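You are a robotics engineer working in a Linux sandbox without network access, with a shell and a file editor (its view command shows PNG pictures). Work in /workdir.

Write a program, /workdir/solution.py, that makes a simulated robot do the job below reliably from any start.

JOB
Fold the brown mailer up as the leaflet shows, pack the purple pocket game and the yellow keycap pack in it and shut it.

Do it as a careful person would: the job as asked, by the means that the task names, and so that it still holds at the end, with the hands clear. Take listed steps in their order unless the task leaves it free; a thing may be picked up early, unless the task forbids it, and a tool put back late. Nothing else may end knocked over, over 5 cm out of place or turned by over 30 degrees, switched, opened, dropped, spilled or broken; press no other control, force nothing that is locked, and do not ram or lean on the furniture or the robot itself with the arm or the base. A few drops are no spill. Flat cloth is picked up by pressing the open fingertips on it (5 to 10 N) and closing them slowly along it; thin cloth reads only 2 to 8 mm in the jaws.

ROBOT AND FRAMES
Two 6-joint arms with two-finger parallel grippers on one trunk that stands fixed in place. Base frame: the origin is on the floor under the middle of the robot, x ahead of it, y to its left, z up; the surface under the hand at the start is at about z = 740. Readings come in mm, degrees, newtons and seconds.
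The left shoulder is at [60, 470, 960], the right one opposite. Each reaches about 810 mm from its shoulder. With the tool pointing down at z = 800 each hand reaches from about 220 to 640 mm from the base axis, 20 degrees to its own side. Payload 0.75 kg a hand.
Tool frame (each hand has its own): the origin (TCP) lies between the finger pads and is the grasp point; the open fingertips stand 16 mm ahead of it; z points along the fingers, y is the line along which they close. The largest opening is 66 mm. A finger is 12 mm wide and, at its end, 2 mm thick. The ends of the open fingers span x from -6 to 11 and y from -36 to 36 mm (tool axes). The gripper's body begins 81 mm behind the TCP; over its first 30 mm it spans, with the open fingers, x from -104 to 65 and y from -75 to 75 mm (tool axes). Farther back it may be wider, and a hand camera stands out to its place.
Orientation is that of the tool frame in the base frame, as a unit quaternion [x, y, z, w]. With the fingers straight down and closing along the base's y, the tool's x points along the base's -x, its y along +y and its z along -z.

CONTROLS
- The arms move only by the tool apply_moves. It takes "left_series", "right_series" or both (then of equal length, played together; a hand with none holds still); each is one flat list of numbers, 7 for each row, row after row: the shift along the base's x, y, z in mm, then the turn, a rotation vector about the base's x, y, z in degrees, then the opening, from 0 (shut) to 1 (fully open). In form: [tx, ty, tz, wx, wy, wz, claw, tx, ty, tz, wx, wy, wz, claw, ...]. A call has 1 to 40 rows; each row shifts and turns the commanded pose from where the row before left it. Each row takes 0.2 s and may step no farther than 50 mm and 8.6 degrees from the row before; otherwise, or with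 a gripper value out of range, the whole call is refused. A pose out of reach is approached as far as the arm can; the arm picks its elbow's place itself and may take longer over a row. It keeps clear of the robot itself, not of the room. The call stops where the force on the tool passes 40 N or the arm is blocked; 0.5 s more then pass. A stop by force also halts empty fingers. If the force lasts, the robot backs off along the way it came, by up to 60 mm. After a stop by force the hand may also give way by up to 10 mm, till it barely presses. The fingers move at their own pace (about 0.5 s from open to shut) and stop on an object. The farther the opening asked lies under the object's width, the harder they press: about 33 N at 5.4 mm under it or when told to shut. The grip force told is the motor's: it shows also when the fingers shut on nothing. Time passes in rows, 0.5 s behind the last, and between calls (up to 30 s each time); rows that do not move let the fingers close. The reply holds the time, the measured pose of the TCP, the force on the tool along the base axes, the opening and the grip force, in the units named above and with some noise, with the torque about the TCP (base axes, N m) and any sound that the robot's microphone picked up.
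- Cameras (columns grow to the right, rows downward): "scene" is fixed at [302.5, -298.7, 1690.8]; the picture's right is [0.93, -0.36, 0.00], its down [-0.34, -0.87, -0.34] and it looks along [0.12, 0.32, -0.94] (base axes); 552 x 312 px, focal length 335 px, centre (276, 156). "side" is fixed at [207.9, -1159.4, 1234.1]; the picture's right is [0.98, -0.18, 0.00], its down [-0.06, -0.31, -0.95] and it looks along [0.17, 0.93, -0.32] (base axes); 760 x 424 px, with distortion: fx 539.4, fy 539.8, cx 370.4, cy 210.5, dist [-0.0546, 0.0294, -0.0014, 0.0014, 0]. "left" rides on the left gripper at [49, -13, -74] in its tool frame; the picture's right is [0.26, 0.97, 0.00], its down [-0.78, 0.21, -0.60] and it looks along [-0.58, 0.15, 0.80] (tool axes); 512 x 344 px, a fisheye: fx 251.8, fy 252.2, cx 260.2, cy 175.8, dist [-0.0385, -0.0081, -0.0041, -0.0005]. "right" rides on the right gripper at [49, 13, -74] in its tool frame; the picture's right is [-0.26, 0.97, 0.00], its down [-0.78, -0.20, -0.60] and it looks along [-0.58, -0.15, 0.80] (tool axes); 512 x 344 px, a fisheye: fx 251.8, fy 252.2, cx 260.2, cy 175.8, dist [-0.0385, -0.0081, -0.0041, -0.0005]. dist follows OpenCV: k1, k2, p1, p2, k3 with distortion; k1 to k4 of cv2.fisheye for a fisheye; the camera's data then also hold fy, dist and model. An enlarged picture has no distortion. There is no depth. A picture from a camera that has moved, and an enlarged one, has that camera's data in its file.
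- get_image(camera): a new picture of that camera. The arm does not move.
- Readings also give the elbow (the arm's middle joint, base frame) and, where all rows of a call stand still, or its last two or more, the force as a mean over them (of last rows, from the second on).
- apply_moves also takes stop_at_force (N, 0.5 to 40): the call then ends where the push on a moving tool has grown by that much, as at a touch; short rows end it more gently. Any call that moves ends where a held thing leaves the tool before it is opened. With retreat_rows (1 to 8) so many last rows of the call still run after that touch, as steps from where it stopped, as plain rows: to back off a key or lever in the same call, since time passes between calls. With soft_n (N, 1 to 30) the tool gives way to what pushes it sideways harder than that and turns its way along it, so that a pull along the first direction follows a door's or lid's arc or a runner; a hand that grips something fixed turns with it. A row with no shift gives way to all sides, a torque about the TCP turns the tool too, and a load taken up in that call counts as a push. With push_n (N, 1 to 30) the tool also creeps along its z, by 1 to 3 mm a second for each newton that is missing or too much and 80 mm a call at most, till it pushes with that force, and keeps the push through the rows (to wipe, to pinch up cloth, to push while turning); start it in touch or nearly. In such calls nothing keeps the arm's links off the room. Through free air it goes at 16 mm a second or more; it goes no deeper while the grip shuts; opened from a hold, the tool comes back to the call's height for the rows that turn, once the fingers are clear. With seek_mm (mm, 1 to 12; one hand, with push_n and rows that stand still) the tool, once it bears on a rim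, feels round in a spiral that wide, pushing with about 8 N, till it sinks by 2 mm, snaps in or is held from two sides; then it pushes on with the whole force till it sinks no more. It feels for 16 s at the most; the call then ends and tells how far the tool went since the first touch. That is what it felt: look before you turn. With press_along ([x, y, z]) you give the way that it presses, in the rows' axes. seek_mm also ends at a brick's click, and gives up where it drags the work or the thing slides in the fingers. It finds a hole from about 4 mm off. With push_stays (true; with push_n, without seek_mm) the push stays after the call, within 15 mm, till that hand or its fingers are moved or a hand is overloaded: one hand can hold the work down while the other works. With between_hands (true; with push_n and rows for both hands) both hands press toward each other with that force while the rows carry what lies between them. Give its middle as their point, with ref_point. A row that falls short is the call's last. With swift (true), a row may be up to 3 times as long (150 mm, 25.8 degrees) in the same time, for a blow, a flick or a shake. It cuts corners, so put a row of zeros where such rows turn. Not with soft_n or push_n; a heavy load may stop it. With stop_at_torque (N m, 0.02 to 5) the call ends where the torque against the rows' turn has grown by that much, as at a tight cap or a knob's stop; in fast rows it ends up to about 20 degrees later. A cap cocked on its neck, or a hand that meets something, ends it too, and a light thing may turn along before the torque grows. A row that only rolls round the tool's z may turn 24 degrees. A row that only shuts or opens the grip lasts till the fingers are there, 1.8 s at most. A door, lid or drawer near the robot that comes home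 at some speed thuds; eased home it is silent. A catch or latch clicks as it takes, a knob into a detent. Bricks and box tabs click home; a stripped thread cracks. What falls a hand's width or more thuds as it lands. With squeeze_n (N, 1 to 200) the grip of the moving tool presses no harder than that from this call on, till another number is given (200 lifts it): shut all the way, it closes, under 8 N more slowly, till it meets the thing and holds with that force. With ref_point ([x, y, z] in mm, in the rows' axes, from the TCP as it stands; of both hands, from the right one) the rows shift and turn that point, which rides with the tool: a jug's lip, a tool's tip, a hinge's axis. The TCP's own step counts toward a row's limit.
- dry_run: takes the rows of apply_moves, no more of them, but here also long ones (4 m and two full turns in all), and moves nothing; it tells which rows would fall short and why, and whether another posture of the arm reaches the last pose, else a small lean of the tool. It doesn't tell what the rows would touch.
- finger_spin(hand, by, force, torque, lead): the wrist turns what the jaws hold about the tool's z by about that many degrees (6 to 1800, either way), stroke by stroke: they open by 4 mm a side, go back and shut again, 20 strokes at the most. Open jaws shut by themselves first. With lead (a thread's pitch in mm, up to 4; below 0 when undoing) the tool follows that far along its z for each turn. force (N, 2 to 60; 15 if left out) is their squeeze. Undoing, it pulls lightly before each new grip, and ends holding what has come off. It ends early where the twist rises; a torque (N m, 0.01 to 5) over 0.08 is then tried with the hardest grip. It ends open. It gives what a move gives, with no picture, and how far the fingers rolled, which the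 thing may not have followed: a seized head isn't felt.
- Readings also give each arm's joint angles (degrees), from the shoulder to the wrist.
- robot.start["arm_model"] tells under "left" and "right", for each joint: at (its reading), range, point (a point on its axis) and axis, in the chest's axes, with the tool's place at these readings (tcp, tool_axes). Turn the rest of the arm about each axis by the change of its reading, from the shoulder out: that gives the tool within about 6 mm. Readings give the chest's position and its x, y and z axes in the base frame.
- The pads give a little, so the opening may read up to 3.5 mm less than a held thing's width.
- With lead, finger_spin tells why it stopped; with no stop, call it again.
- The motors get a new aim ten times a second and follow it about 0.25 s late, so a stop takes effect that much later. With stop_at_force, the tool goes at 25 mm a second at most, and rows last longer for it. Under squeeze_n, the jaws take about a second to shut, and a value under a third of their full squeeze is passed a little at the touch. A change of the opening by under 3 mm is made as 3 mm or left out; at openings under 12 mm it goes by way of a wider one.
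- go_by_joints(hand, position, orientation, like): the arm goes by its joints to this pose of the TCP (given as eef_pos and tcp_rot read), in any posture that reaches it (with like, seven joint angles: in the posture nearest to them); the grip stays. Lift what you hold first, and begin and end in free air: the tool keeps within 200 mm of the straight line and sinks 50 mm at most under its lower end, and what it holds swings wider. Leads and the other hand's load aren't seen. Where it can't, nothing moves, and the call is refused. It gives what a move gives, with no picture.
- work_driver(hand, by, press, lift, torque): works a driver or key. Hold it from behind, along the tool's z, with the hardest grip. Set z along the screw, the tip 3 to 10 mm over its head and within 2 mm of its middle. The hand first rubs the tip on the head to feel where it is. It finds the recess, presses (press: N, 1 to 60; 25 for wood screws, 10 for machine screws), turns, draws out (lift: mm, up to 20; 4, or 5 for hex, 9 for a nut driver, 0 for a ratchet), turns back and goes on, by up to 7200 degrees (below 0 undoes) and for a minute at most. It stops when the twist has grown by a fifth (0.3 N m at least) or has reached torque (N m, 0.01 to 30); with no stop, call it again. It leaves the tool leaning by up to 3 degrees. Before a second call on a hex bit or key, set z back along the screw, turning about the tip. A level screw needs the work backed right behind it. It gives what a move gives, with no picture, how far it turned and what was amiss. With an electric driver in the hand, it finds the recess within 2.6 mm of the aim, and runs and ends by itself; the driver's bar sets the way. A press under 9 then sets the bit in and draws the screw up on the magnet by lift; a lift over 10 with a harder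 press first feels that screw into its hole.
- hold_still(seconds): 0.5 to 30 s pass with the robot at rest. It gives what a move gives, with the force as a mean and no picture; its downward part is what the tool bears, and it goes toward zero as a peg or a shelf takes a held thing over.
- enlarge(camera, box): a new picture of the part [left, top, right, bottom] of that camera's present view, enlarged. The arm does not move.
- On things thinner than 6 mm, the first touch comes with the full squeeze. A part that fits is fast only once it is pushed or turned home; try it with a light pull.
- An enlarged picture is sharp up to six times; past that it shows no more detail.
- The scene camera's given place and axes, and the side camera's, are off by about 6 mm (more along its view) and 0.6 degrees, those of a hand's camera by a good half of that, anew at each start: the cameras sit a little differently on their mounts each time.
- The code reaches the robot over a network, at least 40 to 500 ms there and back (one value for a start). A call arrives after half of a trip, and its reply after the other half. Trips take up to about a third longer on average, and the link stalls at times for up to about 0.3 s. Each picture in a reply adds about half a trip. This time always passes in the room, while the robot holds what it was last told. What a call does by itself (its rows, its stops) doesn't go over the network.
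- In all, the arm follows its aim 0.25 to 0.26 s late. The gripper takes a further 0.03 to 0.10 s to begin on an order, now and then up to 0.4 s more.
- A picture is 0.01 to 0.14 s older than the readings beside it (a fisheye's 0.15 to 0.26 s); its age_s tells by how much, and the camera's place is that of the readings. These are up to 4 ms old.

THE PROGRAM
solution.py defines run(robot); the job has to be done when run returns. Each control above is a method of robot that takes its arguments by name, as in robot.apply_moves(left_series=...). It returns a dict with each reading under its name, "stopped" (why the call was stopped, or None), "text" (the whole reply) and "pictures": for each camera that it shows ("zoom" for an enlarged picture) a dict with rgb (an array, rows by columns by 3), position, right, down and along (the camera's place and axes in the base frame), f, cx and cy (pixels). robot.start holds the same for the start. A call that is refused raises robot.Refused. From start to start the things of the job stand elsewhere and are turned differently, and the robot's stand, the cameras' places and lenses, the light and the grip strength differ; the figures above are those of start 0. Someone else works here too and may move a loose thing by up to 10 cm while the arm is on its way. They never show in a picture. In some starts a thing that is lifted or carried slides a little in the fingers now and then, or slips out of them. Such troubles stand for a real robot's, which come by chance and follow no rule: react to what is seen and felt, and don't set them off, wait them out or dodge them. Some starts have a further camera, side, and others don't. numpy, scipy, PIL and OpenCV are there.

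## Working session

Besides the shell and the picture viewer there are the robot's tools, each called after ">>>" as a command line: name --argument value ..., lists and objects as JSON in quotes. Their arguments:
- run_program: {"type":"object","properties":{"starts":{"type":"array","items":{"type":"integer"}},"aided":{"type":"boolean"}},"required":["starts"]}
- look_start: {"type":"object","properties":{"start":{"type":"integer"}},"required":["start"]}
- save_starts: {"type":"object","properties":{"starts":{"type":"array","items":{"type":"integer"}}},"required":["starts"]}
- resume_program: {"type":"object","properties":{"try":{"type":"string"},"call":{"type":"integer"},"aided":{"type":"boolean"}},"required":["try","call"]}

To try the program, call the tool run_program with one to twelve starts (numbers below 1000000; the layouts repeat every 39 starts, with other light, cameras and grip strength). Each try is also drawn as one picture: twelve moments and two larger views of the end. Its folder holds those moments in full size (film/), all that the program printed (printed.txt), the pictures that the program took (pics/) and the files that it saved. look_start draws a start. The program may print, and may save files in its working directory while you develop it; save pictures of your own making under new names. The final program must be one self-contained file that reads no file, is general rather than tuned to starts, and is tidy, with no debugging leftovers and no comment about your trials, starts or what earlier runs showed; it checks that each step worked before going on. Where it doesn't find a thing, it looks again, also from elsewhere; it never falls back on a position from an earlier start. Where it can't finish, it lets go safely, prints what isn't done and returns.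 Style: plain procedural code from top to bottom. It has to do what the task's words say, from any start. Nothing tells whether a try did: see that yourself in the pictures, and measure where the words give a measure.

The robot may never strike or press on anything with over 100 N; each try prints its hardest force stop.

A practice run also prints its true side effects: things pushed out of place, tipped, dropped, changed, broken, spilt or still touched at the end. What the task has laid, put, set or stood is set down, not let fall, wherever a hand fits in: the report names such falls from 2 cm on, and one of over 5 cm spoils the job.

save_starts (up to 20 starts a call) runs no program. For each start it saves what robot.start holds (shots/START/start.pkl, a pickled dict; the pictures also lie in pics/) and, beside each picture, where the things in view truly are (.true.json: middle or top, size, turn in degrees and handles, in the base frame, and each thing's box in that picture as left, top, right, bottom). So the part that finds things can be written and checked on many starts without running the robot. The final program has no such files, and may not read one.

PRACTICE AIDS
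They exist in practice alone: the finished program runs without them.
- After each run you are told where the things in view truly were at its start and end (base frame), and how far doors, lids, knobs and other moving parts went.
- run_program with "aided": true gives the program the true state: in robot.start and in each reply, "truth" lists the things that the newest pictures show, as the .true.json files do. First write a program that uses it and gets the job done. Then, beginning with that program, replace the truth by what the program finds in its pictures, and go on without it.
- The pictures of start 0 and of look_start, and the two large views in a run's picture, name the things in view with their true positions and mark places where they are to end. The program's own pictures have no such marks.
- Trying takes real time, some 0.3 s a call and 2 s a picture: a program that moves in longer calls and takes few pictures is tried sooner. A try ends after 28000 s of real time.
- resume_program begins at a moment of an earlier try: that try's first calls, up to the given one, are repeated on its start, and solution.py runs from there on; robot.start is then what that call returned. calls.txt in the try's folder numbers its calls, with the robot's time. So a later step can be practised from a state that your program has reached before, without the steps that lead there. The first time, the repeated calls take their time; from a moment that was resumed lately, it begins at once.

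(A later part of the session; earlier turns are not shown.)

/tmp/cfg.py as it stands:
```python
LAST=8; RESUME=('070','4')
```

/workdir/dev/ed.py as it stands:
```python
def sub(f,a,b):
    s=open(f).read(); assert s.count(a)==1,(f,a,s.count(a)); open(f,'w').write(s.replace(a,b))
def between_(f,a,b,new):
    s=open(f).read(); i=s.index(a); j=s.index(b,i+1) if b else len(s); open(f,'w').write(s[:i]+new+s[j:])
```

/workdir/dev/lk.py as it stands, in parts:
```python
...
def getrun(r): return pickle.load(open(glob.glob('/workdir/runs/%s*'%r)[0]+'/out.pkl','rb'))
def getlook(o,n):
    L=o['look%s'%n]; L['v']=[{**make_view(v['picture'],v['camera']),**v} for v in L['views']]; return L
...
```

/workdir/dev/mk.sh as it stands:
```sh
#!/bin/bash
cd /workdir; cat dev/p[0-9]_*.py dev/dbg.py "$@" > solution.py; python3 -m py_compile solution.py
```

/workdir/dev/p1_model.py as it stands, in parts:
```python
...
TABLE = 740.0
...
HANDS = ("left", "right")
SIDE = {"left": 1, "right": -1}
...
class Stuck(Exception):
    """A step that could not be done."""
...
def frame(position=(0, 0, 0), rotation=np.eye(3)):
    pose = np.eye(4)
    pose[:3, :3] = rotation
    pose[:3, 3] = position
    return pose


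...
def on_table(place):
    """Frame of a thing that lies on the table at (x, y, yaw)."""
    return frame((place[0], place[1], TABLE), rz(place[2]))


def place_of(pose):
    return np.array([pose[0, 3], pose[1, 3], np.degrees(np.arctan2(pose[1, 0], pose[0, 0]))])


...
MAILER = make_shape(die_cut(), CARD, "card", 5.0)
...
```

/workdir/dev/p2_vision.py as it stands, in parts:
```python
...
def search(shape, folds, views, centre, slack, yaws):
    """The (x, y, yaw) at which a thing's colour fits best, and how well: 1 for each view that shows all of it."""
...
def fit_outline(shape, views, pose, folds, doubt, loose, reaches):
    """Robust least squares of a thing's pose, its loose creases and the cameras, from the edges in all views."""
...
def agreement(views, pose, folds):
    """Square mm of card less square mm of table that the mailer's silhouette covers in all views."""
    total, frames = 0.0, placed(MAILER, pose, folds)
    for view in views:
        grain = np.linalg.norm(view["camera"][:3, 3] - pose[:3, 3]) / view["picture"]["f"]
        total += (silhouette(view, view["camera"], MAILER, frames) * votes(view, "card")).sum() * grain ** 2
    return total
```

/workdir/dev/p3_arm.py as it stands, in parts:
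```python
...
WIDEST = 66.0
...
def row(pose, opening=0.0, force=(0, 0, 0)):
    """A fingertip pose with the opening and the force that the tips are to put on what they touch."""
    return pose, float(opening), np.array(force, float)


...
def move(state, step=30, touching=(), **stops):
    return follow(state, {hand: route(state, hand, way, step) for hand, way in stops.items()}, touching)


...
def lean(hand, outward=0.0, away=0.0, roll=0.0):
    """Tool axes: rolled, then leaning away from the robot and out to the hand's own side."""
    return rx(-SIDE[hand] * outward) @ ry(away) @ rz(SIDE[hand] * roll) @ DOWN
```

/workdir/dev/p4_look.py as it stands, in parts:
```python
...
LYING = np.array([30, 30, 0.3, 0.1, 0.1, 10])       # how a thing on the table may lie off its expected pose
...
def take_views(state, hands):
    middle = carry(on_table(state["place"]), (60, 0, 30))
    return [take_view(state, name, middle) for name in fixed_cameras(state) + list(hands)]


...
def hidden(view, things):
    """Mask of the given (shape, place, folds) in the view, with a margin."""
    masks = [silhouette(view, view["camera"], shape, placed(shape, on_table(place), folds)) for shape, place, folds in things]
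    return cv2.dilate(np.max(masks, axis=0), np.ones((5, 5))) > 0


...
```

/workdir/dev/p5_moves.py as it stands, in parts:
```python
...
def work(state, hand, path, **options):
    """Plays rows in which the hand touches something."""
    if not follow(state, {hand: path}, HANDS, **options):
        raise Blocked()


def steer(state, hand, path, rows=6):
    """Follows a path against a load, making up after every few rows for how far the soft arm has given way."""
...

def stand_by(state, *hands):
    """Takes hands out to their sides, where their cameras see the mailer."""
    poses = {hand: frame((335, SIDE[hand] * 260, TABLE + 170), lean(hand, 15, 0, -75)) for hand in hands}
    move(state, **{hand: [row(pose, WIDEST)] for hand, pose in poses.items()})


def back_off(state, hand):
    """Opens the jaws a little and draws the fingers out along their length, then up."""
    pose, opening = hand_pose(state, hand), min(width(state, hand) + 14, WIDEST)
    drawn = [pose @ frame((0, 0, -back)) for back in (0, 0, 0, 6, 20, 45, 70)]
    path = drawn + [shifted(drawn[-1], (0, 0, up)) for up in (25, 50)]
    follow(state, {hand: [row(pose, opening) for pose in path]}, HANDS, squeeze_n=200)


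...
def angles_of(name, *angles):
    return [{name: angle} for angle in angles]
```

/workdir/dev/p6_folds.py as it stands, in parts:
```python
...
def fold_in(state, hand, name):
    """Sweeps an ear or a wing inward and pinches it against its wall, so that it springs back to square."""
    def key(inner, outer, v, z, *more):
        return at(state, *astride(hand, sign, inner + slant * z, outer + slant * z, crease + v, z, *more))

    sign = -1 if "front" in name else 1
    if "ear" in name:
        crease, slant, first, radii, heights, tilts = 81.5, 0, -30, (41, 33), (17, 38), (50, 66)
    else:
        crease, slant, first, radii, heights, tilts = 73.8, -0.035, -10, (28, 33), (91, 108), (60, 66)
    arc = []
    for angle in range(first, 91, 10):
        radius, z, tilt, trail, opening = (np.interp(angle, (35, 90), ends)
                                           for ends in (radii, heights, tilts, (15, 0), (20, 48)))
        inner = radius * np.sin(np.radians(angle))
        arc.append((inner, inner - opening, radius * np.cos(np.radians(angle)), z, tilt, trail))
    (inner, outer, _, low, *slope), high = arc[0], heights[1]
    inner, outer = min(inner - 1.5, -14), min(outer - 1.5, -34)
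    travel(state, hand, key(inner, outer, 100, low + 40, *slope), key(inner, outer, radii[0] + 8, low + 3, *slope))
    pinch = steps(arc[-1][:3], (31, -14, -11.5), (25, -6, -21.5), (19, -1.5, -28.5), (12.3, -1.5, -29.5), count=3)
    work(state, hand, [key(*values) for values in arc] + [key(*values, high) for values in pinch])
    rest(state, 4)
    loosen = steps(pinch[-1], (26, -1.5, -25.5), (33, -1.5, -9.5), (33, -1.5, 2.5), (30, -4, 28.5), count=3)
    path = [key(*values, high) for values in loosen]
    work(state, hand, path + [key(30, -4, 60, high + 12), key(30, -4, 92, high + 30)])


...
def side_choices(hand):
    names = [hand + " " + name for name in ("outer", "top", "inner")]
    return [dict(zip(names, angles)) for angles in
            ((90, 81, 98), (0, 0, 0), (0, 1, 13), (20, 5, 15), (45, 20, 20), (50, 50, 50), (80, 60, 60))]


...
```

```bash
cd /workdir/dev; cat p7_*.py g.py dbg.py go.sh ed.py
```

```text
# ---------------------------------------------------------------- the packs

def pack_grip(hand):
    """The hand in a pack's frame; it leans so as to keep its camera off the raised lid."""
    return frame((0, 0, 5), lean(hand, 0, -14, 180))


def grip_place(state, hand, place):
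    """Of the two ways round to take a pack, the one that the wrist reaches best and that clears the robot's stand."""
    def cost(turned):
        pose = on_table(turned) @ pack_grip(hand)
        return abs(posture(state["arm"][hand], pose)[5] + 60) + 20 * awkwardness(state, hand, pose)

    return min((place + (0, 0, half) for half in (0, 180)), key=cost)


def pick(state, name):
    """Takes a pack off the table by its long sides; returns the hand."""
    for _ in range(5):
        place = state["packs"][name]
        hand = "left" if place[1] > 0 else "right"
        grip = on_table(grip_place(state, hand, place)) @ pack_grip(hand)
        try:
            travel(state, hand, row(shifted(grip, (0, 0, 130)), WIDEST), row(shifted(grip, (0, 0, 60)), WIDEST))
            views = [take_view(state, hand)] + [take_view(state, camera, grip[:3, 3]) for camera in fixed_cameras(state)]
            if not find_pack(state, name, views, place):
                look_for(state, hand, name)
                continue
            if np.linalg.norm((state["packs"][name] - place)[:2]) > 15:
                continue
            grip = min((on_table(state["packs"][name] + (0, 0, half)) @ pack_grip(hand) for half in (0, 180)),
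                       key=lambda pose: np.abs(pose - grip)[:3, :3].max())
            travel(state, hand, row(shifted(grip, (0, 0, 30)), WIDEST), row(grip, WIDEST), step=8)
            work(state, hand, [row(grip)] * 4, squeeze_n=20)
            work(state, hand, [row(shifted(grip, (0, 0, up))) for up in (3, 9, 16)])
            if holds_pack(state, hand, name):
                return hand
        except Blocked:
            pass
        back_off(state, hand)
    raise Stuck("the " + name + " could not be picked up")


def holds_pack(state, hand, name):
    return -5 < width(state, hand) - PACKS[name]["width"] < 3


def look_for(state, hand, name):
    """Looks for a pack all over the table, from several poses."""
    views = []
    for x, y, z, *angles in SIGHT_POSES[1::3]:
        move(state, **{hand: [row(frame((x, SIDE[hand] * y, z + 80), lean(hand, *angles)), WIDEST)]})
        views.append(take_view(state, hand))
    stand_by(state, hand)
    views += [take_view(state, camera) for camera in state["lenses"]]
    if not find_pack(state, name, views):
        raise Stuck("the " + name + " was not found")


def carry_pack(state, hand, name, poses, step):
    """Carries a pack through poses of its own frame; tells whether it is still held."""
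    path = route(state, hand, [row(pose @ pack_grip(hand)) for pose in poses], step)
    return follow(state, {hand: path}, HANDS, carrying=True) and holds_pack(state, hand, name)


def let_go(state, hand, name, rises):
    pose, opening = state["last"][hand][0], min(PACKS[name]["width"] + 10, WIDEST)
    follow(state, {hand: [row(shifted(pose, (0, 0, up)), opening) for up in (1, 1, 1) + rises]}, HANDS, squeeze_n=200)


def set_aside(state, name):
    """Moves a pack out of the way of the folding, if it lies in it."""
    for _ in range(4):
        if abs(state["packs"][name][1]) > 375:
            return
        hand = pick(state, name)
        spots = [np.array([x, SIDE[hand] * 425.0, 0]) for x in (380, 340, 420, 460)]
        spot = min(spots, key=lambda place: (np.abs(state["blocked"] - place[:2]) < (70, 55)).all(axis=1).sum())
        above = shifted(on_table(spot), (0, 0, 16))
        if carry_pack(state, hand, name, [above], 20) and carry_pack(state, hand, name, [shifted(above, (0, 0, -17))], 5):
            let_go(state, hand, name, (8, 25, 50, 80))
            state["packs"][name] = spot
            stand_by(state, hand)
        else:
            back_off(state, hand)
            look_for(state, hand, name)
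    raise Stuck("the " + name + " could not be moved aside")


def pack_in(state, name, u, z):
    """Lays a pack in the box, that far behind its middle and that high."""
    for _ in range(4):
        hand = pick(state, name)
        look(state, [OTHER[hand]])
        box, lifted = on_table(state["place"]), shifted(state["last"][hand][0], (0, 0, 10)) @ inverse(pack_grip(hand))
        way = [lifted] + [box @ frame((0, SIDE[hand] * v, up)) for v, up in ((260, 26), (150, 76), (0, 76))]
        down = [box @ frame(point) for point in ((0, 0, z + 4), (u, 0, z + 2), (u, 0, z - 1))]
        if carry_pack(state, hand, name, way, 25) and carry_pack(state, hand, name, down, 8):
            let_go(state, hand, name, (8, 20, 45, 75, 95))
            del state["packs"][name]
            move(state, **{hand: [at(state, frame((-30, SIDE[hand] * 200, 115)) @ pack_grip(hand), WIDEST)]})
            stand_by(state, hand)
            return
        back_off(state, hand)
        look_for(state, hand, name)
    raise Stuck("the " + name + " could not be packed")


# ---------------------------------------------------------------- the job

def clear_table(state):
    survey(state, calibrate(state))
    stand_by(state, *HANDS)
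    for name in PACKS:
        set_aside(state, name)


def lay_out(state):
    """Slides the blank nearly square to the robot, clear of the leaflet, and picks the hand that is to raise the lid."""
    def flat_place(side):
        y, yaw = SIDE[side] * 65.0, SIDE[side] * 8.0
        return np.array([min(max(300, state["edge"] + 65), room_ahead(state, y, yaw)), y, yaw])

    def effort(side):
        return sum(awkwardness(state, side, on_table(place) @ hold_pose(side, "middle")[0])
                   for place in (state["place"], flat_place(state["lead"]))) - 0.01 * SIDE[side] * state["place"][1]

    state["lead"] = max(HANDS, key=lambda side: flat_place(side)[0] + 0.02 * SIDE[side] * state["place"][1])
    bring_to(state, min(HANDS, key=effort), "middle", flat_place(state["lead"]))
    release(state)
    views = take_views(state, HANDS)
    move(state, **{side: [row(frame((330, SIDE[side] * 170, 850), lean(side, 25, -10, 0)), WIDEST)] for side in HANDS})
    learn_from(state, views + [take_view(state, side) for side in HANDS], False)
    stand_by(state, *HANDS)


def raise_back(state):
    choices = angles_of("back", 78, 15, 30, 45, 60) + [{"back": 0, state["lead"] + " wing": wing} for wing in (0, 14)]
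    do_step(state, state["lead"], "side", swing_back, {"back": (60, 100)}, choices)


def set_walls(state):
    hand = state["lead"]
    make_room(state, hand, 205, 110)
    lift_edge(state, hand, "side", "front")
    make_room(state, hand, 110, 170)
    do_step(state, hand, "side", press_back, {"back": (84, 100)}, angles_of("back", 87, 78))
    make_room(state, hand, 205, 90)
    do_step(state, hand, "side", press_front, {"front": (83, 100)}, angles_of("front", 86, 0, 13, 30, 50, 70))


def fold_ears(state):
    for hand in (state["lead"], OTHER[state["lead"]]):
        for ear, behind, ahead in ((hand + " front ear", 195, 90), (hand + " back ear", 110, 170)):
            make_room(state, hand, behind, ahead)
            do_step(state, hand, "side", fold_in, {ear: (70, 115)}, angles_of(ear, 92, -10, 10))
    bring_to(state, state["lead"], "side", work_place(state, HANDS, 180, 148))


def fold_sides(state):
    for hand in (OTHER[state["lead"]], state["lead"]):
        do_step(state, hand, "floor", roll_side, {hand + " outer": (84, 96), hand + " inner": (75, 115)}, side_choices(hand))
    release(state)
    state["folds"].update({"front": 89, "back": 89})


def pack_both(state):
    pack_in(state, "pocket game", 3, 3)
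    pack_in(state, "keycap pack", 6, 20)


def fold_lid(state):
    do_step(state, "left", "rim", fold_flap, {"flap": (55, 90)}, angles_of("flap", 68, 0, 20, 45))
    for hand in HANDS:
        wing = hand + " wing"
        do_step(state, hand, "rim", fold_in, {wing: (75, 110)}, angles_of(wing, 87, 0, 25, 50))


def close(state):
    choices = [{"lid": 91, "flap": 88}] + [{"lid": lid, "flap": 70} for lid in (0, 20, 40, 55, 70, 82)]
    do_step(state, "right", "edge", shut_lid, {"lid": (86, 100), "flap": (80, 100)}, choices)


JOB = [("making room", clear_table), ("laying the mailer out", lay_out), ("raising the back wall", raise_back),
       ("setting both walls upright", set_walls), ("folding the ears", fold_ears), ("folding the sides", fold_sides),
       ("packing", pack_both), ("folding the flap and the wings", fold_lid), ("shutting the lid", close)]


def run(robot):
    state = new_state(robot)
    for number, (_, step) in enumerate(JOB):
        try:
            step(state)
        except (Stuck, Blocked, robot.Refused) as trouble:
            print("Stopped:", trouble)
            print("Not done:", ", ".join(name for name, _ in JOB[number:]))
            release(state)
            return


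# ---- dev runner
import traceback
_look,_do,_find,_slide=look,do_step,find_pack,slide
def fresh(st):
    r=st['robot'].last
    return r if r and 'truth' in r else None
class Count2(Count):
    last=None; seen={}
    def __getattr__(s,name):
        f=Count.__getattr__(s,name)
        def g(**k):
            r=f(**k)
            if 'truth' in r: s.last=r; s.seen.update(tdict(r))
            if 'left_width' in r and S: OUT.setdefault('trace',{})[s.n]=(name,[h for h in HANDS if h+'_series' in k],{h:(forward(S[0]['arm'][h],np.array(r[h+'_joint angles'],float)[JOINTS])[0],r[h+'_width'],r[h+'_force']) for h in HANDS},angs(r),trueplace(r) if 'truth' in r and 'brown mailer' in tdict(r) else None,r.get('stopped'),r.get('heard'),S[0].get('place'))
            return r
        return g
S=[]
def tnow(st):
    T=st['robot'].seen
    return {n.replace(' wall top',' top').replace(' wall','').replace('lid wing','wing').replace('tuck ',''):x['now'] for n,x in T.items() if 'now' in x}
def sh(n): return ''.join(w[0] for w in n.split()) if ' ' in n else n[:2].upper()
def look(st,hands,choices=({},)):
    st['robot'].seen={}
    try: views=_look(st,hands,choices); st['nlook']=st.get('nlook',0)+1
    except Stuck: print('  look FAILED hits',st['fitted']['hits']); raise
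    T=st['robot'].seen; txt=''
    if 'brown mailer' in T:
        m=T['brown mailer']; tp=np.array([*m['centre'][:2],m['yaw']+90.]); now=tnow(st); names={n for c in choices for n in c}
        txt='d%s t%s '%((st['place']-tp).round(1),m.get('tilt'))+' '.join('%s %d/%d'%(sh(n),st['folds'].get(n,0),a) for n,a in now.items() if n in names or abs(a-st['folds'].get(n,0))>3.5)
        OUT['look%d'%st['nlook']]={'views':slim(views),'truth':tp,'now':now,'choices':choices,'place':st['place'],'folds':dict(st['folds'])}
    else: txt=' '.join('%s %d'%(sh(n),st['folds'].get(n,0)) for n in {n for c in choices for n in c})
    print('  L%d'%st['nlook'],st['place'].round().astype(int),'h%d'%st['fitted']['hits'],txt)
    return views
def do_step(st,hand,kind,action,wanted,choices):
    def act(*a):
        print(action.__name__,a[1][0],a[2],'@%d'%st['robot'].n); action(*a)
    return _do(st,hand,kind,act,wanted,choices)
def slide(st,goal,also=None):
    print('slide',st['holder'][0][0],goal.round()); return _slide(st,goal,also)
def find_pack(st,name,views,near=None):
    ok=_find(st,name,views,near); T=[x for n,x in st['robot'].seen.items() if n.endswith(name) and 'goal' not in n]
    p=st['packs'].get(name)
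    print('  pack',name[:3],ok,p,'%.2f'%st['dev'][0],st['dev'][1],'true',T and (T[0]['centre'],(T[0]['yaw']+90)%180)); st['npack']=st.get('npack',0)+1
    OUT['pack%d'%st['npack']]={'views':slim(views),'near':near,'name':name,'true':T,'st':{k:(dict(st[k]) if k!='place' else st[k]) for k in('place','folds','packs')}}
    return ok
def run(robot):
    if RESUME:
        st=load(robot,*RESUME); st['robot']=Count2(robot,st['ncalls']); first=int(RESUME[1])+1
    else: st=new_state(Count2(robot)); first=0
    S.append(st)
    try:
        for k in range(first,LAST+1):
            JOB[k][1](st); ck(st,str(k))
            if k==0: print('edge',st['edge'],'room',[work_place({**st,'place':[999]},[h],0,150)[0]+150 for h in HANDS])
    except Exception: print(traceback.format_exc()[-(90 if 'Stuck:' in traceback.format_exc()[-120:] else 700):])
    finally: dump()


import pickle,glob,os,time
OUT={}
np.set_printoptions(suppress=True,linewidth=200,precision=1)
def tdict(r):
    t=r['truth']; t=t if isinstance(t,list) else t['things']
    return {x['name'].replace('brown mailer ',''):x for x in t}
SHORT={'front wall':'F','back wall':'B','lid':'L','tuck flap':'T'}
for _h in('left','right'):
    for _n,_s in(('front ear','fe'),('back ear','be'),('outer wall','o'),('wall top','t'),('inner wall','i'),('lid wing','w')): SHORT[_h+' '+_n]=_h[0]+_s
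def angs(r):
    if 'truth' not in r: return ''
    T=tdict(r); m=T.get('brown mailer',{})
    return '%s %s t%s '%(np.array(m.get('centre',[0])).astype(int),m.get('yaw',-90)+90,m.get('tilt'))+' '.join('%s:%d'%(s,T[n]['now']) for n,s in SHORT.items() if n in T and abs(T[n]['now'])>0.6)
def trueplace(r):
    T=tdict(r); m=T['brown mailer']
    return np.array([*m['centre'][:2],m['yaw']+90.])
def dump(): pickle.dump(OUT,open('out.pkl','wb'))
def slim(views): return [{k:v[k] for k in('picture','camera','name','angles','doubt')} for v in views]
def rp(st,tag,h,short=False):
    Mi=inverse(on_table(st['place'])); H=Mi@hand_pose(st,h); w=st['reply'][h+'_width']
    print(tag.ljust(6),h[0],carry(H,(0,w/2,0)).round().astype(int),carry(H,(0,-w/2,0)).round().astype(int),'w',w,st['reply'][h+'_grasp_force'],'f',np.round(st['reply'][h+'_force']).astype(int),'' if short else angs(st['reply']),st['reply']['stopped'] or '')
class Count:
    def __init__(s,robot,n=0): s.r=robot; s.n=n; s.start=robot.start; s.Refused=robot.Refused
    def __getattr__(s,name):
        f=getattr(s.r,name)
        def g(**k):
            s.n+=1; r=f(**k)
            if r.get('stopped'): print('   STOP',s.n,r['stopped'][:90])
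            if r.get('heard'): print('   HEARD',s.n,r['heard'])
            return r
        return g
def ck(st,name):
    d={k:v for k,v in st.items() if k!='robot'}; d['ncalls']=st['robot'].n
    pickle.dump(d,open('ck_%s.pkl'%name,'wb')); print('CK',name,st['robot'].n,'t',st['reply'].get('clock'))
def load(robot,runno,name):
    st=pickle.load(open(glob.glob('/workdir/runs/%s*'%runno)[0]+'/ck_%s.pkl'%name,'rb')); st['robot']=Count(robot,st['ncalls']); return st
#!/bin/bash
# go.sh LAST [run stage]
cd /workdir; if [ -n "$2" ]; then R="('$2','$3')"; else R=None; fi
echo "LAST=$1; RESUME=$R" > /tmp/cfg.py; dev/mk.sh dev/g.py /tmp/cfg.py $X
def sub(f,a,b):
    s=open(f).read(); assert s.count(a)==1,(f,a,s.count(a)); open(f,'w').write(s.replace(a,b))
def between_(f,a,b,new):
    s=open(f).read(); i=s.index(a); j=s.index(b,i+1) if b else len(s); open(f,'w').write(s[:i]+new+s[j:])
```

```bash
cd /workdir/dev; cat tr.py; cat e27.py; ls /workdir/runs | tail -3; python3 tr.py 071 305 344 B L lw rw lt rt
```

```text
import pickle,sys,glob,numpy as np
exec(open('/workdir/dev/p1_model.py').read()); np.set_printoptions(suppress=True,linewidth=220)
o=pickle.load(open(glob.glob('/workdir/runs/%s*'%sys.argv[1])[0]+'/out.pkl','rb'))
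a,b=int(sys.argv[2]),int(sys.argv[3]); keep=sys.argv[4:]
for n,(name,moved,H,txt,tp,stop,heard,pl) in o['trace'].items():
    if a<=n<=b:
        Mi=inverse(on_table(pl if tp is None else tp)); s=''
        for h,(P,w,f) in H.items():
            P=Mi@P; s+=' %s%s%s w%.0f f%s'%(h[0].upper() if h in moved else h[0],carry(P,(0,w/2,0)).round().astype(int),carry(P,(0,-w/2,0)).round().astype(int) if w>5 else '',w,np.round(f).astype(int))
        parts=txt.split('] ',1)[-1].split()
        print(n,' '.join(s.split()),None if tp is None else tp.astype(int),' '.join(p for p in parts[1:] if not keep or p.split(':')[0] in keep or p[0]=='t'),stop and stop[:50] or '',heard or '')
def sweep(st,h):
    key=lambda *k: at(st,*wing_pose(h,*k)); arc=wing_keys()
    move(st,30,**{h:[key(-14,-34,190,125,60,15),key(-14,-34,135,95,60,15),key(-14,-34,102,91,60,15)]}); st['robot'].get_image(camera='scene')
    for k in range(2,12,3):
        follow(st,{h:[key(*q) for q in arc[max(k-2,0):k+1]]},HANDS); rp(st,str(k*10-10),h)
    inward=steps(arc[-1][:3],(31,-14,62),(25,-6,52),(19,-1.5,45),(12.3,-1.5,44),count=3)
    follow(st,{h:[key(*k) for k in inward[:6]]},HANDS); rp(st,'in',h)
    follow(st,{h:[key(*k) for k in inward[6:]]},HANDS); rp(st,'pinch',h); wait(st,4)
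    outward=steps(inward[-1],(26,-1.5,48),(33,-1.5,64),(33,-1.5,76),(30,-4,102),count=3)
    follow(st,{h:[key(*k) for k in outward]+[key(30,-4,135,120),key(30,-4,170,135)]},HANDS); rp(st,'free',h)
def run(robot):
    st=load(robot,'059','b')
    try:
        st['place']=trueplace(st['reply'])
        lift(st,'right',(0,-20,40)); move(st,right=[at(st,shifted(rim_hold('right'),(-10,-110,60)),38)])
        hold_rim(st,'left'); st['place']=trueplace(st['reply']); ck(st,'a')
        sweep(st,'right'); snap(st,'a','scene',(0,0,70),130)
        lift(st,'left',(0,20,40)); move(st,left=[at(st,shifted(rim_hold('left'),(-10,110,60)),38)]); st['place']=trueplace(st['reply'])
        hold_rim(st,'right'); st['place']=trueplace(st['reply']); ck(st,'b')
        sweep(st,'left'); ck(st,'c'); snap(st,'b','scene',(0,0,70),130)
    finally: dump()
069_start20
070_start20
071_start20
305 L[ 32 54 165] w2 f[ 1 -2 0] r[ -6 -65 56][-43 -66 56] w37 f[ 1 2 19] [386  -2  -2] t0 B:89 L:1 lt:80 lw:1 rt:94 rw:6  
306 L[-13 129 170][ -5 129 195] w26 f[ 0 0 -1] r[ -5 -65 57][-43 -65 57] w37 f[ 2 2 18] [386  -2  -2] t0 B:89 L:1 lt:80 lw:1 rt:95 rw:6  
307 L[-28 269 169][-90 250 173] w66 f[ 0 -1 -1] r[ -5 -65 57][-43 -65 57] w37 f[ 2 1 19] [386  -2  -2] t0 B:89 L:1 lt:80 rt:95 rw:6  
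311 L[ 89 110 96][ 69 112 96] w20 f[-1 0 -1] r[ -6 -66 56][-43 -66 56] w37 f[ 2 0 19] [386  -2  -2] t0 B:89 lt:80 lw:1 rt:95 rw:6  
312 L[ 68 48 109][ 56 48 109] w12 f[2 3 0] r[ -6 -66 56][-43 -66 56] w37 f[ 0 -1 20] [383  -1   0] t1 L:7 lt:81 lw:21 rt:94 rw:6  
313 l[ 68 48 110][ 56 48 110] w12 f[3 3 0] r[ -6 -66 56][-43 -66 56] w37 f[ 0 -2 20] [383  -1   0] t1 L:7 lt:81 lw:21 rt:94 rw:6  
314 L[105 152 136][ 71 158 136] w35 f[ 5 0 -2] r[ -3 -66 56][-40 -61 55] w38 f[ 0 1 19] [369   0   8] t0 B:91 L:3 lt:81 lw:20 rt:95 rw:6  
315 L[ 36 266 169][-29 258 173] w66 f[ 1 -1 -1] r[ -3 -66 56][-40 -61 55] w38 f[ 0 1 19] [369   0   8] t0 B:90 L:3 lt:81 rt:95 rw:6  
319 L[ 89 107 95][ 69 110 95] w20 f[ 4 -2 -2] r[ -3 -65 56][-40 -60 55] w37 f[ 0 0 19] [369  -1   8] t0 B:90 L:3 lt:81 lw:20 rt:95 rw:6  
320 L[ 56 48 107][ 43 48 107] w13 f[ 2 0 -1] r[ -5 -65 56][-42 -60 54] w37 f[-1 -1 19] [370  -1   8] t1 lt:81 lw:159 rt:94 rw:6  
321 l[ 56 48 107][ 43 48 107] w13 f[ 0 0 -1] r[ -5 -65 56][-42 -60 54] w37 f[ 0 -1 20] [370  -1   8] t1 lt:81 lw:158 rt:94 rw:6  
322 L[ 58 168 138][ 23 168 138] w35 f[-1 0 0] r[ -4 -65 56][-41 -60 55] w38 f[ 0 0 19] [370  -1   8] t0 B:89 L:1 lt:81 lw:92 rt:94 rw:6  
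323 L[ 34 267 170][-32 260 174] w66 f[-1 0 -1] r[ -4 -65 56][-41 -60 55] w38 f[-1 0 19] [370  -1   8] t0 B:89 L:1 lt:81 rt:94 rw:6  
327 l[ 34 267 170][-32 260 174] w66 f[ 0 0 -1] R[ -12 -139 120][ -48 -133 120] w37 f[ 1 1 -1] [370  -1   8] t0 B:89 L:1 lt:81 lw:92 rt:94 rw:6  
328 l[ 34 267 170][-31 259 174] w66 f[0 0 0] R[-100 -239 172][ -40 -264 167] w66 f[2 1 1] [370  -1   8] t0 lt:81 lw:92 rt:94 rw:6  
329 L[-47 68 82][-9 68 82] w38 f[-1 0 0] r[-100 -239 172][ -39 -264 168] w66 f[1 1 0] [370  -1   8] t0 B:89 L:1 lt:81 lw:92 rt:94  
333 L[-42 71 57][-5 70 57] w38 f[ 5 -6 19] r[-111 -237 172][ -52 -264 168] w66 f[ 2 -1 0] [372   1  10] t1 B:89 L:1 lt:95 lw:92 rt:94  
337 l[-41 71 57][-3 71 57] w38 f[ 4 -3 21] R[ 74 -108 97][ 93 -104 97] w20 f[-6 -2 0] [371   1  10] t1 B:89 L:1 lt:95 lw:92 rt:94 rw:6  
338 l[-43 70 57][-6 70 58] w38 f[ 1 0 22] R[ 54 -51 110][ 67 -51 110] w13 f[ 4 -4 1] [372   3  10] t2 L:9 lt:95 lw:92 rt:94 rw:26  
339 l[-43 71 57][-5 71 57] w38 f[ 0 1 23] r[ 54 -50 111][ 67 -51 111] w13 f[ 4 -4 1] [371   3  10] t2 L:9 lt:95 lw:92 rt:94 rw:26  
340 l[-41 69 57][-3 72 58] w38 f[ 0 -3 21] R[ 55 -155 135][ 89 -152 135] w34 f[-2 -1 -2] [360  -2   4] t1 B:91 L:6 lt:95 lw:92 rt:94 rw:26  
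341 l[-41 69 57][-3 72 58] w38 f[-1 -2 21] R[ -73 -246 172][ -11 -267 168] w66 f[ 0 0 -2] [360  -2   4] t1 B:90 L:6 lt:95 lw:92 rt:94  
```

View /workdir/start0/pics/000_scene.png

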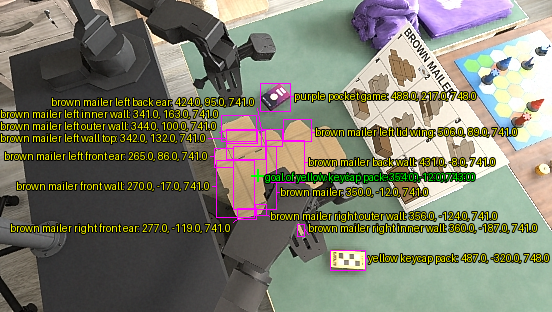

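```bash
cd /workdir/dev; cat lk.py; python3 lk.py 071 38,41 38
```

```text
import pickle,sys,glob
for _f in sorted(glob.glob('/workdir/dev/p[0-9]_*.py')): exec(open(_f).read())
np.set_printoptions(suppress=True,linewidth=200,precision=1)
def getrun(r): return pickle.load(open(glob.glob('/workdir/runs/%s*'%r)[0]+'/out.pkl','rb'))
def getlook(o,n):
    L=o['look%s'%n]; L['v']=[{**make_view(v['picture'],v['camera']),**v} for v in L['views']]; return L
def overlay(view,place,folds,w=500,half=150,draw=True):
    im=view['picture']['rgb'].copy(); pic=view['picture']
    c=carry(inverse(view['camera']),carry(on_table(place),(20,0,50))); p=pixels(pic,c); r=min(half*pic['f']/np.linalg.norm(c)*1.3,im.shape[1]/2); k=w/2/r
    A=np.array([[k,0,w/2-k*p[0]],[0,k,w*.4-k*p[1]]]); im=cv2.warpAffine(im,A,(w,int(w*.8)),flags=cv2.INTER_CUBIC)
    if draw:
      for name,f in placed(MAILER,on_table(place),folds).items():
        q=pixels(pic,carry(inverse(view['camera'])@f,PANELS[name]['rim'][::2]))@A[:,:2].T+A[:,2]
        for x,y in q: cv2.circle(im,(int(np.clip(x,-9,9999)),int(np.clip(y,-9,9999))),1,(255,0,0),-1)
    return im[:,:,::-1]
if __name__=='__main__' and sys.argv[0].endswith('lk.py'):
    o=getrun(sys.argv[1]); rows=[]
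    for n in sys.argv[2].split(','):
        L=getlook(o,n)
        for c in L['choices']: print(c,[round(agreement([v],on_table(L['place']),{**L['folds'],**c})-agreement([v],on_table(L['place']),{**L['folds'],**L['choices'][0]})) for v in L['v']])
        rows.append(np.hstack([overlay(v,L['place'],L['folds'],400,draw=len(sys.argv)<4) for v in L['v']][-3:]))
    cv2.imwrite('m.png',np.vstack(rows))
{'right wing': 87} [0, 0, 0]
{'right wing': 0} [-1053, -558, -2824]
{'right wing': 25} [-515, -314, -373]
{'right wing': 50} [-27, -115, -27]
{'lid': 91, 'flap': 88} [0, 0, 0]
{'lid': 0, 'flap': 70} [-5298, -131, -8145]
{'lid': 20, 'flap': 70} [-23, 330, -5329]
{'lid': 40, 'flap': 70} [0, 235, -1815]
{'lid': 55, 'flap': 70} [-340, 213, -322]
{'lid': 70, 'flap': 70} [-1113, 73, 804]
{'lid': 82, 'flap': 70} [-1203, -142, 242]
```

View /workdir/dev/m.png

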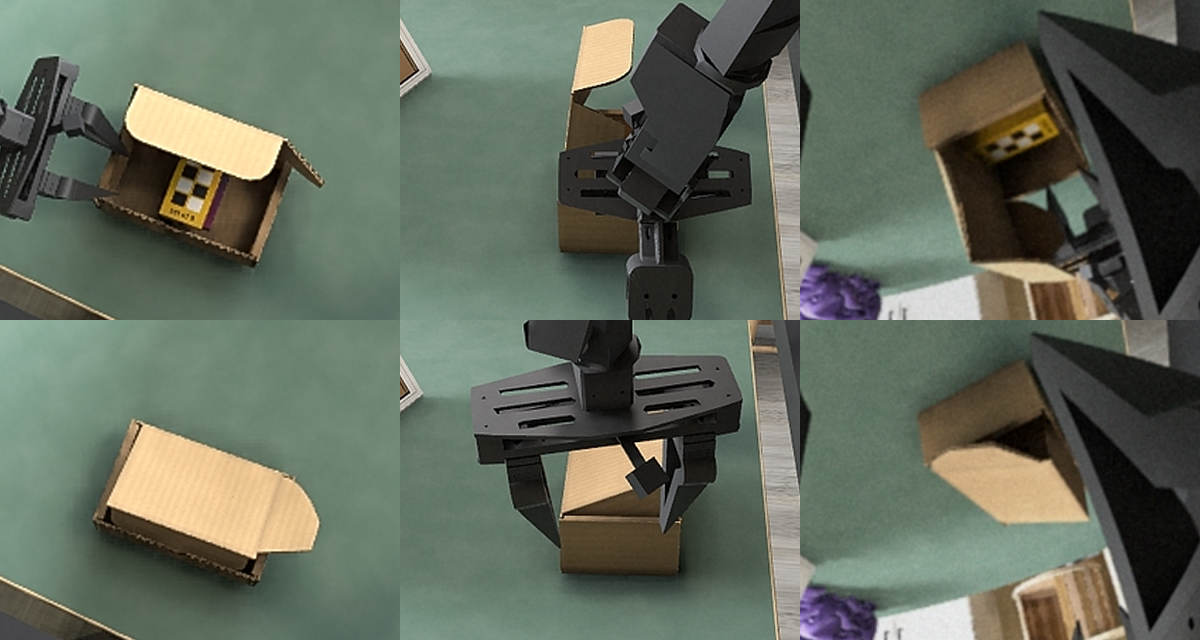

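```bash
cd /workdir/dev; cat > /tmp/e.py <<'EOF'
import sys; sys.path.insert(0,'/workdir/dev')
from ed import *
between_('p4_look.py','def look(state','def hidden(','''def fit_mailer(views, place, folds, choices):
    """The mailer's best fit to the views among the choices of folds, and that choice."""
    def score(where, choice):
        return agreement(views, on_table(where), {**folds, **choice})

    for _ in range(2):
        choice = max(choices, key=lambda some: score(place, some))
        found, _ = search(MAILER, {**folds, **choice}, views, place, (120, 120), place[2] + np.arange(-32, 33, 4))
        if score(found, choice) <= score(place, choice):
            break
        place = found
    fits = []
    for choice in choices:
        loose = {name: 8.0 if name in choice else 3.0 for name in {**folds, **choice}}
        fitted = fit_outline(MAILER, views, on_table(place), {**folds, **choice}, LYING, loose, (10, 6, 4, 3, 2, 2))
        seen = [{**view, "camera": camera} for view, camera in zip(views, fitted["cameras"])]
        fits.append((agreement(seen, fitted["pose"], fitted["folds"]) - 40 * bool(fits), fitted, choice))
    fit_mailer.fits = fits  # DEV
    return max(fits, key=lambda fit: fit[0])[1:]


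def look(state, hands, choices=({},)):
    """Updates the mailer's place and folds; choices are the folds that a move may have left, the likeliest first."""
    views = take_views(state, hands)
    fitted, choice = fit_mailer(views, state["place"], state["folds"], choices)
    state["fitted"] = fitted  # DEV
    if fitted["hits"] < 60:
        raise Stuck("the mailer was lost from sight")
    state["place"] = place_of(fitted["pose"])
    state["folds"].update({name: fitted["folds"][name] for name in choice})
    return views


''')
EOF
python3 /tmp/e.py
cat > lk2.py <<'EOF'
import time
exec(open('/workdir/dev/lk.py').read().split("if __name__")[0])
def sh(n): return ''.join(w[0] for w in n.split()) if ' ' in n else n[:2].upper()
def redo(o,n,choices=None,verbose=True):
    L=getlook(o,n); P=o.get('look%d'%(n-1),L); place,folds=L.get('before',(P['place'],{**L['folds'],**{k:v for k,v in P['folds'].items() if any(k in c for c in L['choices'])}}))
    choices=choices or L['choices']; t=time.time(); f,c=fit_mailer(L['v'],place,folds,choices)
    names=list({k:0 for c in choices for k in c})
    print('L%d'%n,'true',' '.join('%s %d'%(sh(k),L['now'].get(k,-999)) for k in names),'| est',' '.join('%d'%f['folds'].get(k,0) for k in names),'d',place_of(f['pose'])-L['truth'],'h',f['hits'],'t%.1f'%(time.time()-t))
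    if verbose: top=max(x[0] for x in fit_mailer.fits); print('     ',' | '.join('%s: %d'%(','.join('%d'%x[1]['folds'].get(k,0) for k in names),x[0]-top) for x in fit_mailer.fits))
    return L,f
if __name__=='__main__' and sys.argv[0].endswith('lk2.py'):
    o=getrun(sys.argv[1])
    ns=[int(x) for x in sys.argv[2].split(',')] if len(sys.argv)>2 else [int(k[4:]) for k in o if k.startswith('look') and len(o[k]['choices'])>1]
    for n in ns: redo(o,n)
EOF
export OMP_NUM_THREADS=1; python3 lk2.py 071; python3 lk2.py 070; python3 lk2.py 067
```

```text
L23 true li -999 | est 10 d [1.1 0.9 0. ] h 631 t0.3
      10: 0 | 10: -39
L24 true lo -999 lt -999 li 98 | est 90 80 98 d [0.6 2.1 0.8] h 540 t0.8
      90,80,98: 0 | 0,0,0: -36747 | 0,1,13: -34012 | 20,5,15: -20056 | 45,20,20: -7739 | 50,50,50: -4532 | 90,59,60: -28
L27 true ri -999 | est 12 d [ 1.   1.7 -0.1] h 596 t0.3
      12: 0 | 12: -51
L28 true ro -999 rt -999 ri 98 | est 88 80 98 d [0.6 2.3 0.1] h 555 t0.8
      88,80,98: 0 | -1,-1,0: -28827 | 0,1,13: -27607 | 20,5,15: -19606 | 45,19,20: -8100 | 51,51,51: -4774 | 88,61,60: -43
L33 true FL 68 | est 65 d [1.2 1.5 0.7] h 520 t0.5
      65: 0 | 0: -2476 | 25: -408 | 44: -277
L34 true lw -999 | est 19 d [1.3 1.3 0.7] h 458 t0.6
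      91: -882 | 9: -311 | 19: 0 | 48: -708
L35 true lw -999 | est 90 d [0.9 1.6 0.7] h 459 t0.5
      90: 0 | 0: -2689 | 25: -1445 | 49: -1198
L38 true rw -999 | est 22 d [1.6 3.8 0.3] h 484 t0.6
      86: -614 | -2: -3076 | 22: 0 | 51: -575
L41 true LI -999 FL 102 | est 87 87 d [ 1.1  2.3 -0.2] h 425 t0.9
      87,87: 0 | 7,69: -8861 | 26,70: -3753 | 38,70: -1512 | 47,71: -711 | 67,70: -309 | 67,70: -314
L11 true FR 12 | est 11 d [0.6 1.6 0.3] h 561 t0.4
      11: 0 | 11: -40
L12 true BA 87 | est 88 d [-0.   1.8  0.1] h 559 t0.3
      88: 0 | 87: -51
L14 true FR 86 | est 84 d [ 0.8  1.4 -0.1] h 621 t0.8
      84: 0 | 0: -21919 | 13: -21034 | 30: -18148 | 50: -12793 | 84: -45
L15 true rfe 93 | est 92 d [ 0.5  1.4 -0.1] h 625 t0.4
      92: 0 | 0: -79 | 10: -63
L16 true rbe 93 | est 91 d [0.7 1.2 0.5] h 639 t0.4
      91: 0 | -10: -2355 | 12: -850
L19 true lfe 94 | est 0 d [0.9 1.2 0.3] h 695 t0.4
      92: 0 | 0: 0 | 9: -19
L20 true lbe 92 | est 91 d [0.5 1.2 0.4] h 675 t0.4
      91: 0 | -9: -3203 | 14: -709
L23 true li -999 | est 10 d [ 1.1  1.6 -0. ] h 637 t0.3
      10: 0 | 10: -58
L24 true lo 89 lt -999 li 98 | est 90 80 98 d [0.7 2.4 0.6] h 532 t0.7
      90,80,98: 0 | 0,0,0: -36648 | 0,1,13: -33917 | 20,5,15: -19935 | 45,20,20: -7790 | 50,51,51: -4506 | 90,59,60: -28
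L27 true ri -999 | est 12 d [ 0.2  1.8 -0.3] h 605 t0.3
      12: 0 | 12: -57
L28 true ro -999 rt -999 ri 43 | est 50 48 53 d [0.9 2.8 0.5] h 568 t0.9
      91,81,98: -4641 | 1,0,0: -25276 | -2,0,11: -25046 | 19,4,14: -16426 | 53,20,18: -1165 | 50,48,53: 0 | 71,58,59: -1957
L29 true ro 89 rt -999 ri 98 | est 89 80 98 d [1.2 1.7 0.6] h 560 t0.8
      89,80,98: 0 | -1,-1,-1: -28714 | 0,1,13: -27510 | 20,5,15: -19545 | 45,19,20: -8098 | 51,51,51: -4643 | 88,62,60: -51
L6 true rw -999 | est 13 d [ 0.6  2.2 -0.3] h 559 t0.4
      13: 0 | 13: -41
L8 true BA 77 | est 78 d [0.4 1.6 0.2] h 568 t0.7
      0: -46935 | 17: -51687 | 30: -50462 | 45: -43671 | 78: 0 | 78: -11
L11 true FR 12 | est 10 d [ 0.5  2.1 -0.2] h 580 t0.4
      10: 0 | 11: -44
L16 true BA 87 | est 89 d [ 0.1  1.5 -0.2] h 512 t0.3
      89: 0 | 89: -118
L20 true FR 86 | est 85 d [0.6 1.4 0.5] h 556 t0.6
      13: -20382 | 30: -17591 | 50: -12255 | 81: -320 | 85: 0
L21 true rfe 94 | est 92 d [0.7 2.  0.5] h 531 t0.6
      92: 0 | -2: -72 | 19: -44 | 49: -43
L22 true rfe 94 | est 92 d [0.6 2.1 0.5] h 550 t0.6
      92: 0 | -2: -51 | 19: -37 | 49: -58
L23 true rfe 94 | est 92 d [0.6 1.4 0.5] h 554 t0.6
      92: 0 | -2: -54 | 19: -44 | 49: -49
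L24 true rfe 95 | est 92 d [0.6 1.6 0.5] h 544 t0.6
      92: 0 | -2: -50 | 19: -43 | 49: -45
```

```bash
cd /workdir/dev; cat > /tmp/e.py <<'EOF'
import sys; sys.path.insert(0,'/workdir/dev')
from ed import *
sub('p4_look.py','- 40 * bool(fits)','- 100 * bool(fits)')
sub('p6_folds.py','(50, 50, 50), (80, 60, 60))','(50, 50, 50), (66, 55, 55))')
between_('p5_moves.py','def stand_by','def back_off','''def stand_by(state, *hands, x=335):
    """Takes hands out to their sides, where their cameras see the mailer."""
    poses = {hand: frame((x, SIDE[hand] * 260, TABLE + 170), lean(hand, 15, 0, -75)) for hand in hands}
    move(state, **{hand: [row(pose, WIDEST)] for hand, pose in poses.items()})


''')
sub('p5_moves.py','''        stand_by(state, hand)
        look(state, [hand], choices)''','''        stand_by(state, hand, x=state["place"][0] + 45 if "front ear" in name else 335)
        look(state, [hand], choices)''')
sub('p6_folds.py','''73.8, -0.035, -10, (28, 33), (91, 108), (60, 66)''','''73.8, -0.035, -10, (35, 37), (96, 108), (60, 66)''')
sub('p6_folds.py','(15, 0), (20, 48)))','(15, 0), (20, radii[1] + 15)))')
sub('p6_folds.py','''    work(state, hand, [key(*values) for values in arc] + [key(*values, high) for values in pinch])
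''','''    steer(state, hand, [key(*values) for values in arc], 3)
    work(state, hand, [key(*values, high) for values in pinch])
''')
sub('p7_job.py','''angles_of(wing, 87, 0, 25, 50))''','''[{wing: angle, "lid": 3} for angle in (87, 0, 25, 50)])''')
sub('p7_job.py','''for lid in (0, 20, 40, 55, 70, 82)]
''','''for lid in (0, 20, 40, 55, 70)] + [{"lid": 72, "flap": 15}]
    choices += [{"lid": 66, "flap": 85, hand + " wing": 0} for hand in HANDS]
''')
EOF
python3 /tmp/e.py
cat > /tmp/t.py <<'EOF'
exec(open('/workdir/dev/lk2.py').read())
o=getrun('071')
ch=[{"lid": 91, "flap": 88}] + [{"lid": lid, "flap": 70} for lid in (0, 20, 40, 55, 70)] + [{"lid": 72, "flap": 15}]+[{"lid": 66, "flap": 85, hand + " wing": 0} for hand in HANDS]
redo(o,41,ch)
EOF
OMP_NUM_THREADS=1 python3 /tmp/t.py; ./go.sh 8 071 6
```

```text
L41 true LI -999 FL 102 lw 92 rw -10 | est 67 92 90 -6 d [ 1.1  2.  -0.1] h 512 t1.6
      87,87,90,86: -3040 | 7,69,91,86: -11961 | 26,70,90,86: -6853 | 38,70,90,86: -4612 | 47,71,90,86: -3812 | 67,70,90,86: -3409 | 67,15,90,86: -4796 | 67,92,0,86: -5135 | 67,92,90,-6: 0
```

>>> resume_program --try "071_start20" --call 291 --aided true

```text
start 20: the program ran to its end; ended at 895 s after 83 calls; force stops 0; side effects: none; picture: runs/072_start20/film.png
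truly, at the start (base frame, mm): brown mailer middle [316.0, -14.0, 741.0], turned -88.0 degrees; purple pocket game middle [437.0, 232.0, 748.0], turned 35.0 degrees; brown mailer inside top [320.0, -14.0, 743.0], turned -88.0 degrees; yellow keycap pack middle [402.0, -379.0, 748.0], turned -41.0 degrees; brown mailer left outer wall middle [313.0, 98.0, 741.0], turned to -0.0 degrees (shut 90.0, open 0.0); brown mailer left wall top middle [312.0, 130.0, 741.0], turned to 0.0 degrees (shut 90.0, open 0.0); brown mailer left inner wall middle [311.0, 161.0, 741.0], turned to 0.0 degrees (shut 90.0, open 0.0); brown mailer left back ear middle [392.0, 91.0, 741.0], turned to 0.0 degrees (shut 90.0, open 0.0); brown mailer right inner wall middle [321.0, -189.0, 741.0], turned to 0.0 degrees (shut 90.0, open 0.0); brown mailer left front ear middle [233.0, 86.0, 741.0], turned to -0.0 degrees (shut 90.0, open 0.0); brown mailer right wall top middle [320.0, -158.0, 741.0], turned to 0.0 degrees (shut 90.0, open 0.0); brown mailer right back ear middle [399.0, -115.0, 741.0], turned to 0.0 degrees (shut 90.0, open 0.0); brown mailer back wall middle [397.0, -12.0, 741.0], turned to -0.0 degrees (shut 90.0, open 0.0); brown mailer left lid wing middle [474.0, 83.0, 741.0], turned to 0.0 degrees (shut 90.0, open 0.0); brown mailer right outer wall middle [319.0, -126.0, 741.0], turned to -0.0 degrees (shut 90.0, open 0.0); brown mailer right lid wing middle [480.0, -102.0, 741.0], turned to 0.0 degrees (shut 90.0, open 0.0)
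truly, at the end (base frame, mm): brown mailer middle [385.0, 1.0, 741.0], turned -89.0 degrees; brown mailer inside top [389.0, 1.0, 743.0], turned -89.0 degrees; yellow keycap pack middle [388.0, 1.0, 768.0], turned -89.0 degrees; brown mailer left wall top middle [384.0, 82.0, 798.0], turned to 94.1 degrees (shut 90.0, open 0.0); brown mailer right wall top middle [387.0, -79.0, 798.0], turned to 94.3 degrees (shut 90.0, open 0.0); brown mailer left front ear middle [354.0, 81.0, 769.0], turned to 89.5 degrees (shut 90.0, open 0.0); brown mailer left outer wall middle [384.0, 85.0, 770.0], turned to 89.5 degrees (shut 90.0, open 0.0); brown mailer right front ear middle [357.0, -79.0, 769.0], turned to 89.5 degrees (shut 90.0, open 0.0); brown mailer right outer wall middle [387.0, -82.0, 770.0], turned to 89.5 degrees (shut 90.0, open 0.0); brown mailer left inner wall middle [384.0, 78.0, 770.0], turned to 85.2 degrees (shut 90.0, open 0.0); brown mailer left lid wing middle [385.0, 72.0, 776.0], turned to 93.1 degrees (shut 90.0, open 0.0); brown mailer right inner wall middle [387.0, -75.0, 770.0], turned to 84.9 degrees (shut 90.0, open 0.0); brown mailer left back ear middle [413.0, 82.0, 768.0], turned to 89.5 degrees (shut 90.0, open 0.0); brown mailer right lid wing middle [387.0, -70.0, 775.0], turned to 92.2 degrees (shut 90.0, open 0.0); brown mailer right back ear middle [416.0, -78.0, 768.0], turned to 89.5 degrees (shut 90.0, open 0.0); brown mailer lid middle [386.0, 1.0, 796.0], turned to 91.5 degrees (shut 90.0, open 0.0)
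truly, parts that move: brown mailer left outer wall turns from 90 (shut) to 0 (open) degrees: -0 at the start, -0.1 to 90.5 on the way, 89.5 at the end; brown mailer left wall top turns from 90 (shut) to 0 (open) degrees: 0 at the start, -0.3 to 98.4 on the way, 94.1 at the end; brown mailer left inner wall turns from 90 (shut) to 0 (open) degrees: 0 at the start, 0 to 108.2 on the way, 85.2 at the end; brown mailer left back ear turns from 90 (shut) to 0 (open) degrees: 0 at the start, 0 to 93.3 on the way, 89.5 at the end; brown mailer right inner wall turns from 90 (shut) to 0 (open) degrees: 0 at the start, 0 to 109.9 on the way, 84.9 at the end; brown mailer left front ear turns from 90 (shut) to 0 (open) degrees: -0 at the start, -0 to 94.2 on the way, 89.5 at the end; brown mailer right wall top turns from 90 (shut) to 0 (open) degrees: 0 at the start, -0.4 to 98.9 on the way, 94.3 at the end; brown mailer right back ear turns from 90 (shut) to 0 (open) degrees: 0 at the start, 0 to 93.9 on the way, 89.5 at the end
  L31 [387   0  -1] h515 d[1.1 1.8 0.2] t0 
  L32 [387   0  -1] h493 d[1.  1.9 0.1] t0 rt 80/94 ri 98/86
fold_flap l flap @299
  L33 [387  -1  -1] h537 d[1.2 0.7 0.8] t0 rt 80/95 ri 98/85 FL 66/67
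fold_in l left wing @310
  L34 [385  -1   0] h512 d[1.1 1.  0. ] t0 rt 80/94 ri 98/84 LI -2/-1
  L35 [385   1   0] h533 d[ 1.   2.8 -0.2] t0 lw 88/93 rt 80/94 ri 98/84
  L36 [386   1   1] h517 d[ 1.2  3.3 -0.3] t0 lt 80/94 li 98/85 lw 88/93 rt 80/94 ri 98/84
fold_in r right wing @332
  L37 [386   2   1] h506 d[ 0.7  3.2 -0.2] t0 lt 80/95 li 98/85 lw 88/93 LI 0/0 rt 80/94 ri 98/84
CK 7 344 t 824.8
  L38 [384   2   0] h527 d[1.3 1.9 0.1] t0 lt 80/95 lw 88/93 li 98/85 rw 86/92 rt 80/94
  L39 [385   5   1] h484 d[1.6 5.3 0.6] t2 lt 80/95 li 98/85 lw 88/93 rt 80/94 ri 98/84 rw 86/92
shut_lid r lid @354
   STOP 365 stopped in row 4 (right hand): the held thing left the tool; the commanded pose is now the
  L40 [387   4   1] h594 d[1.6 3.  0.1] t0 lt 80/94 rt 80/94 li 98/85 lw 88/93 ri 98/84 rw 86/92 LI 89/91
CK 8 374 t 894.2
```

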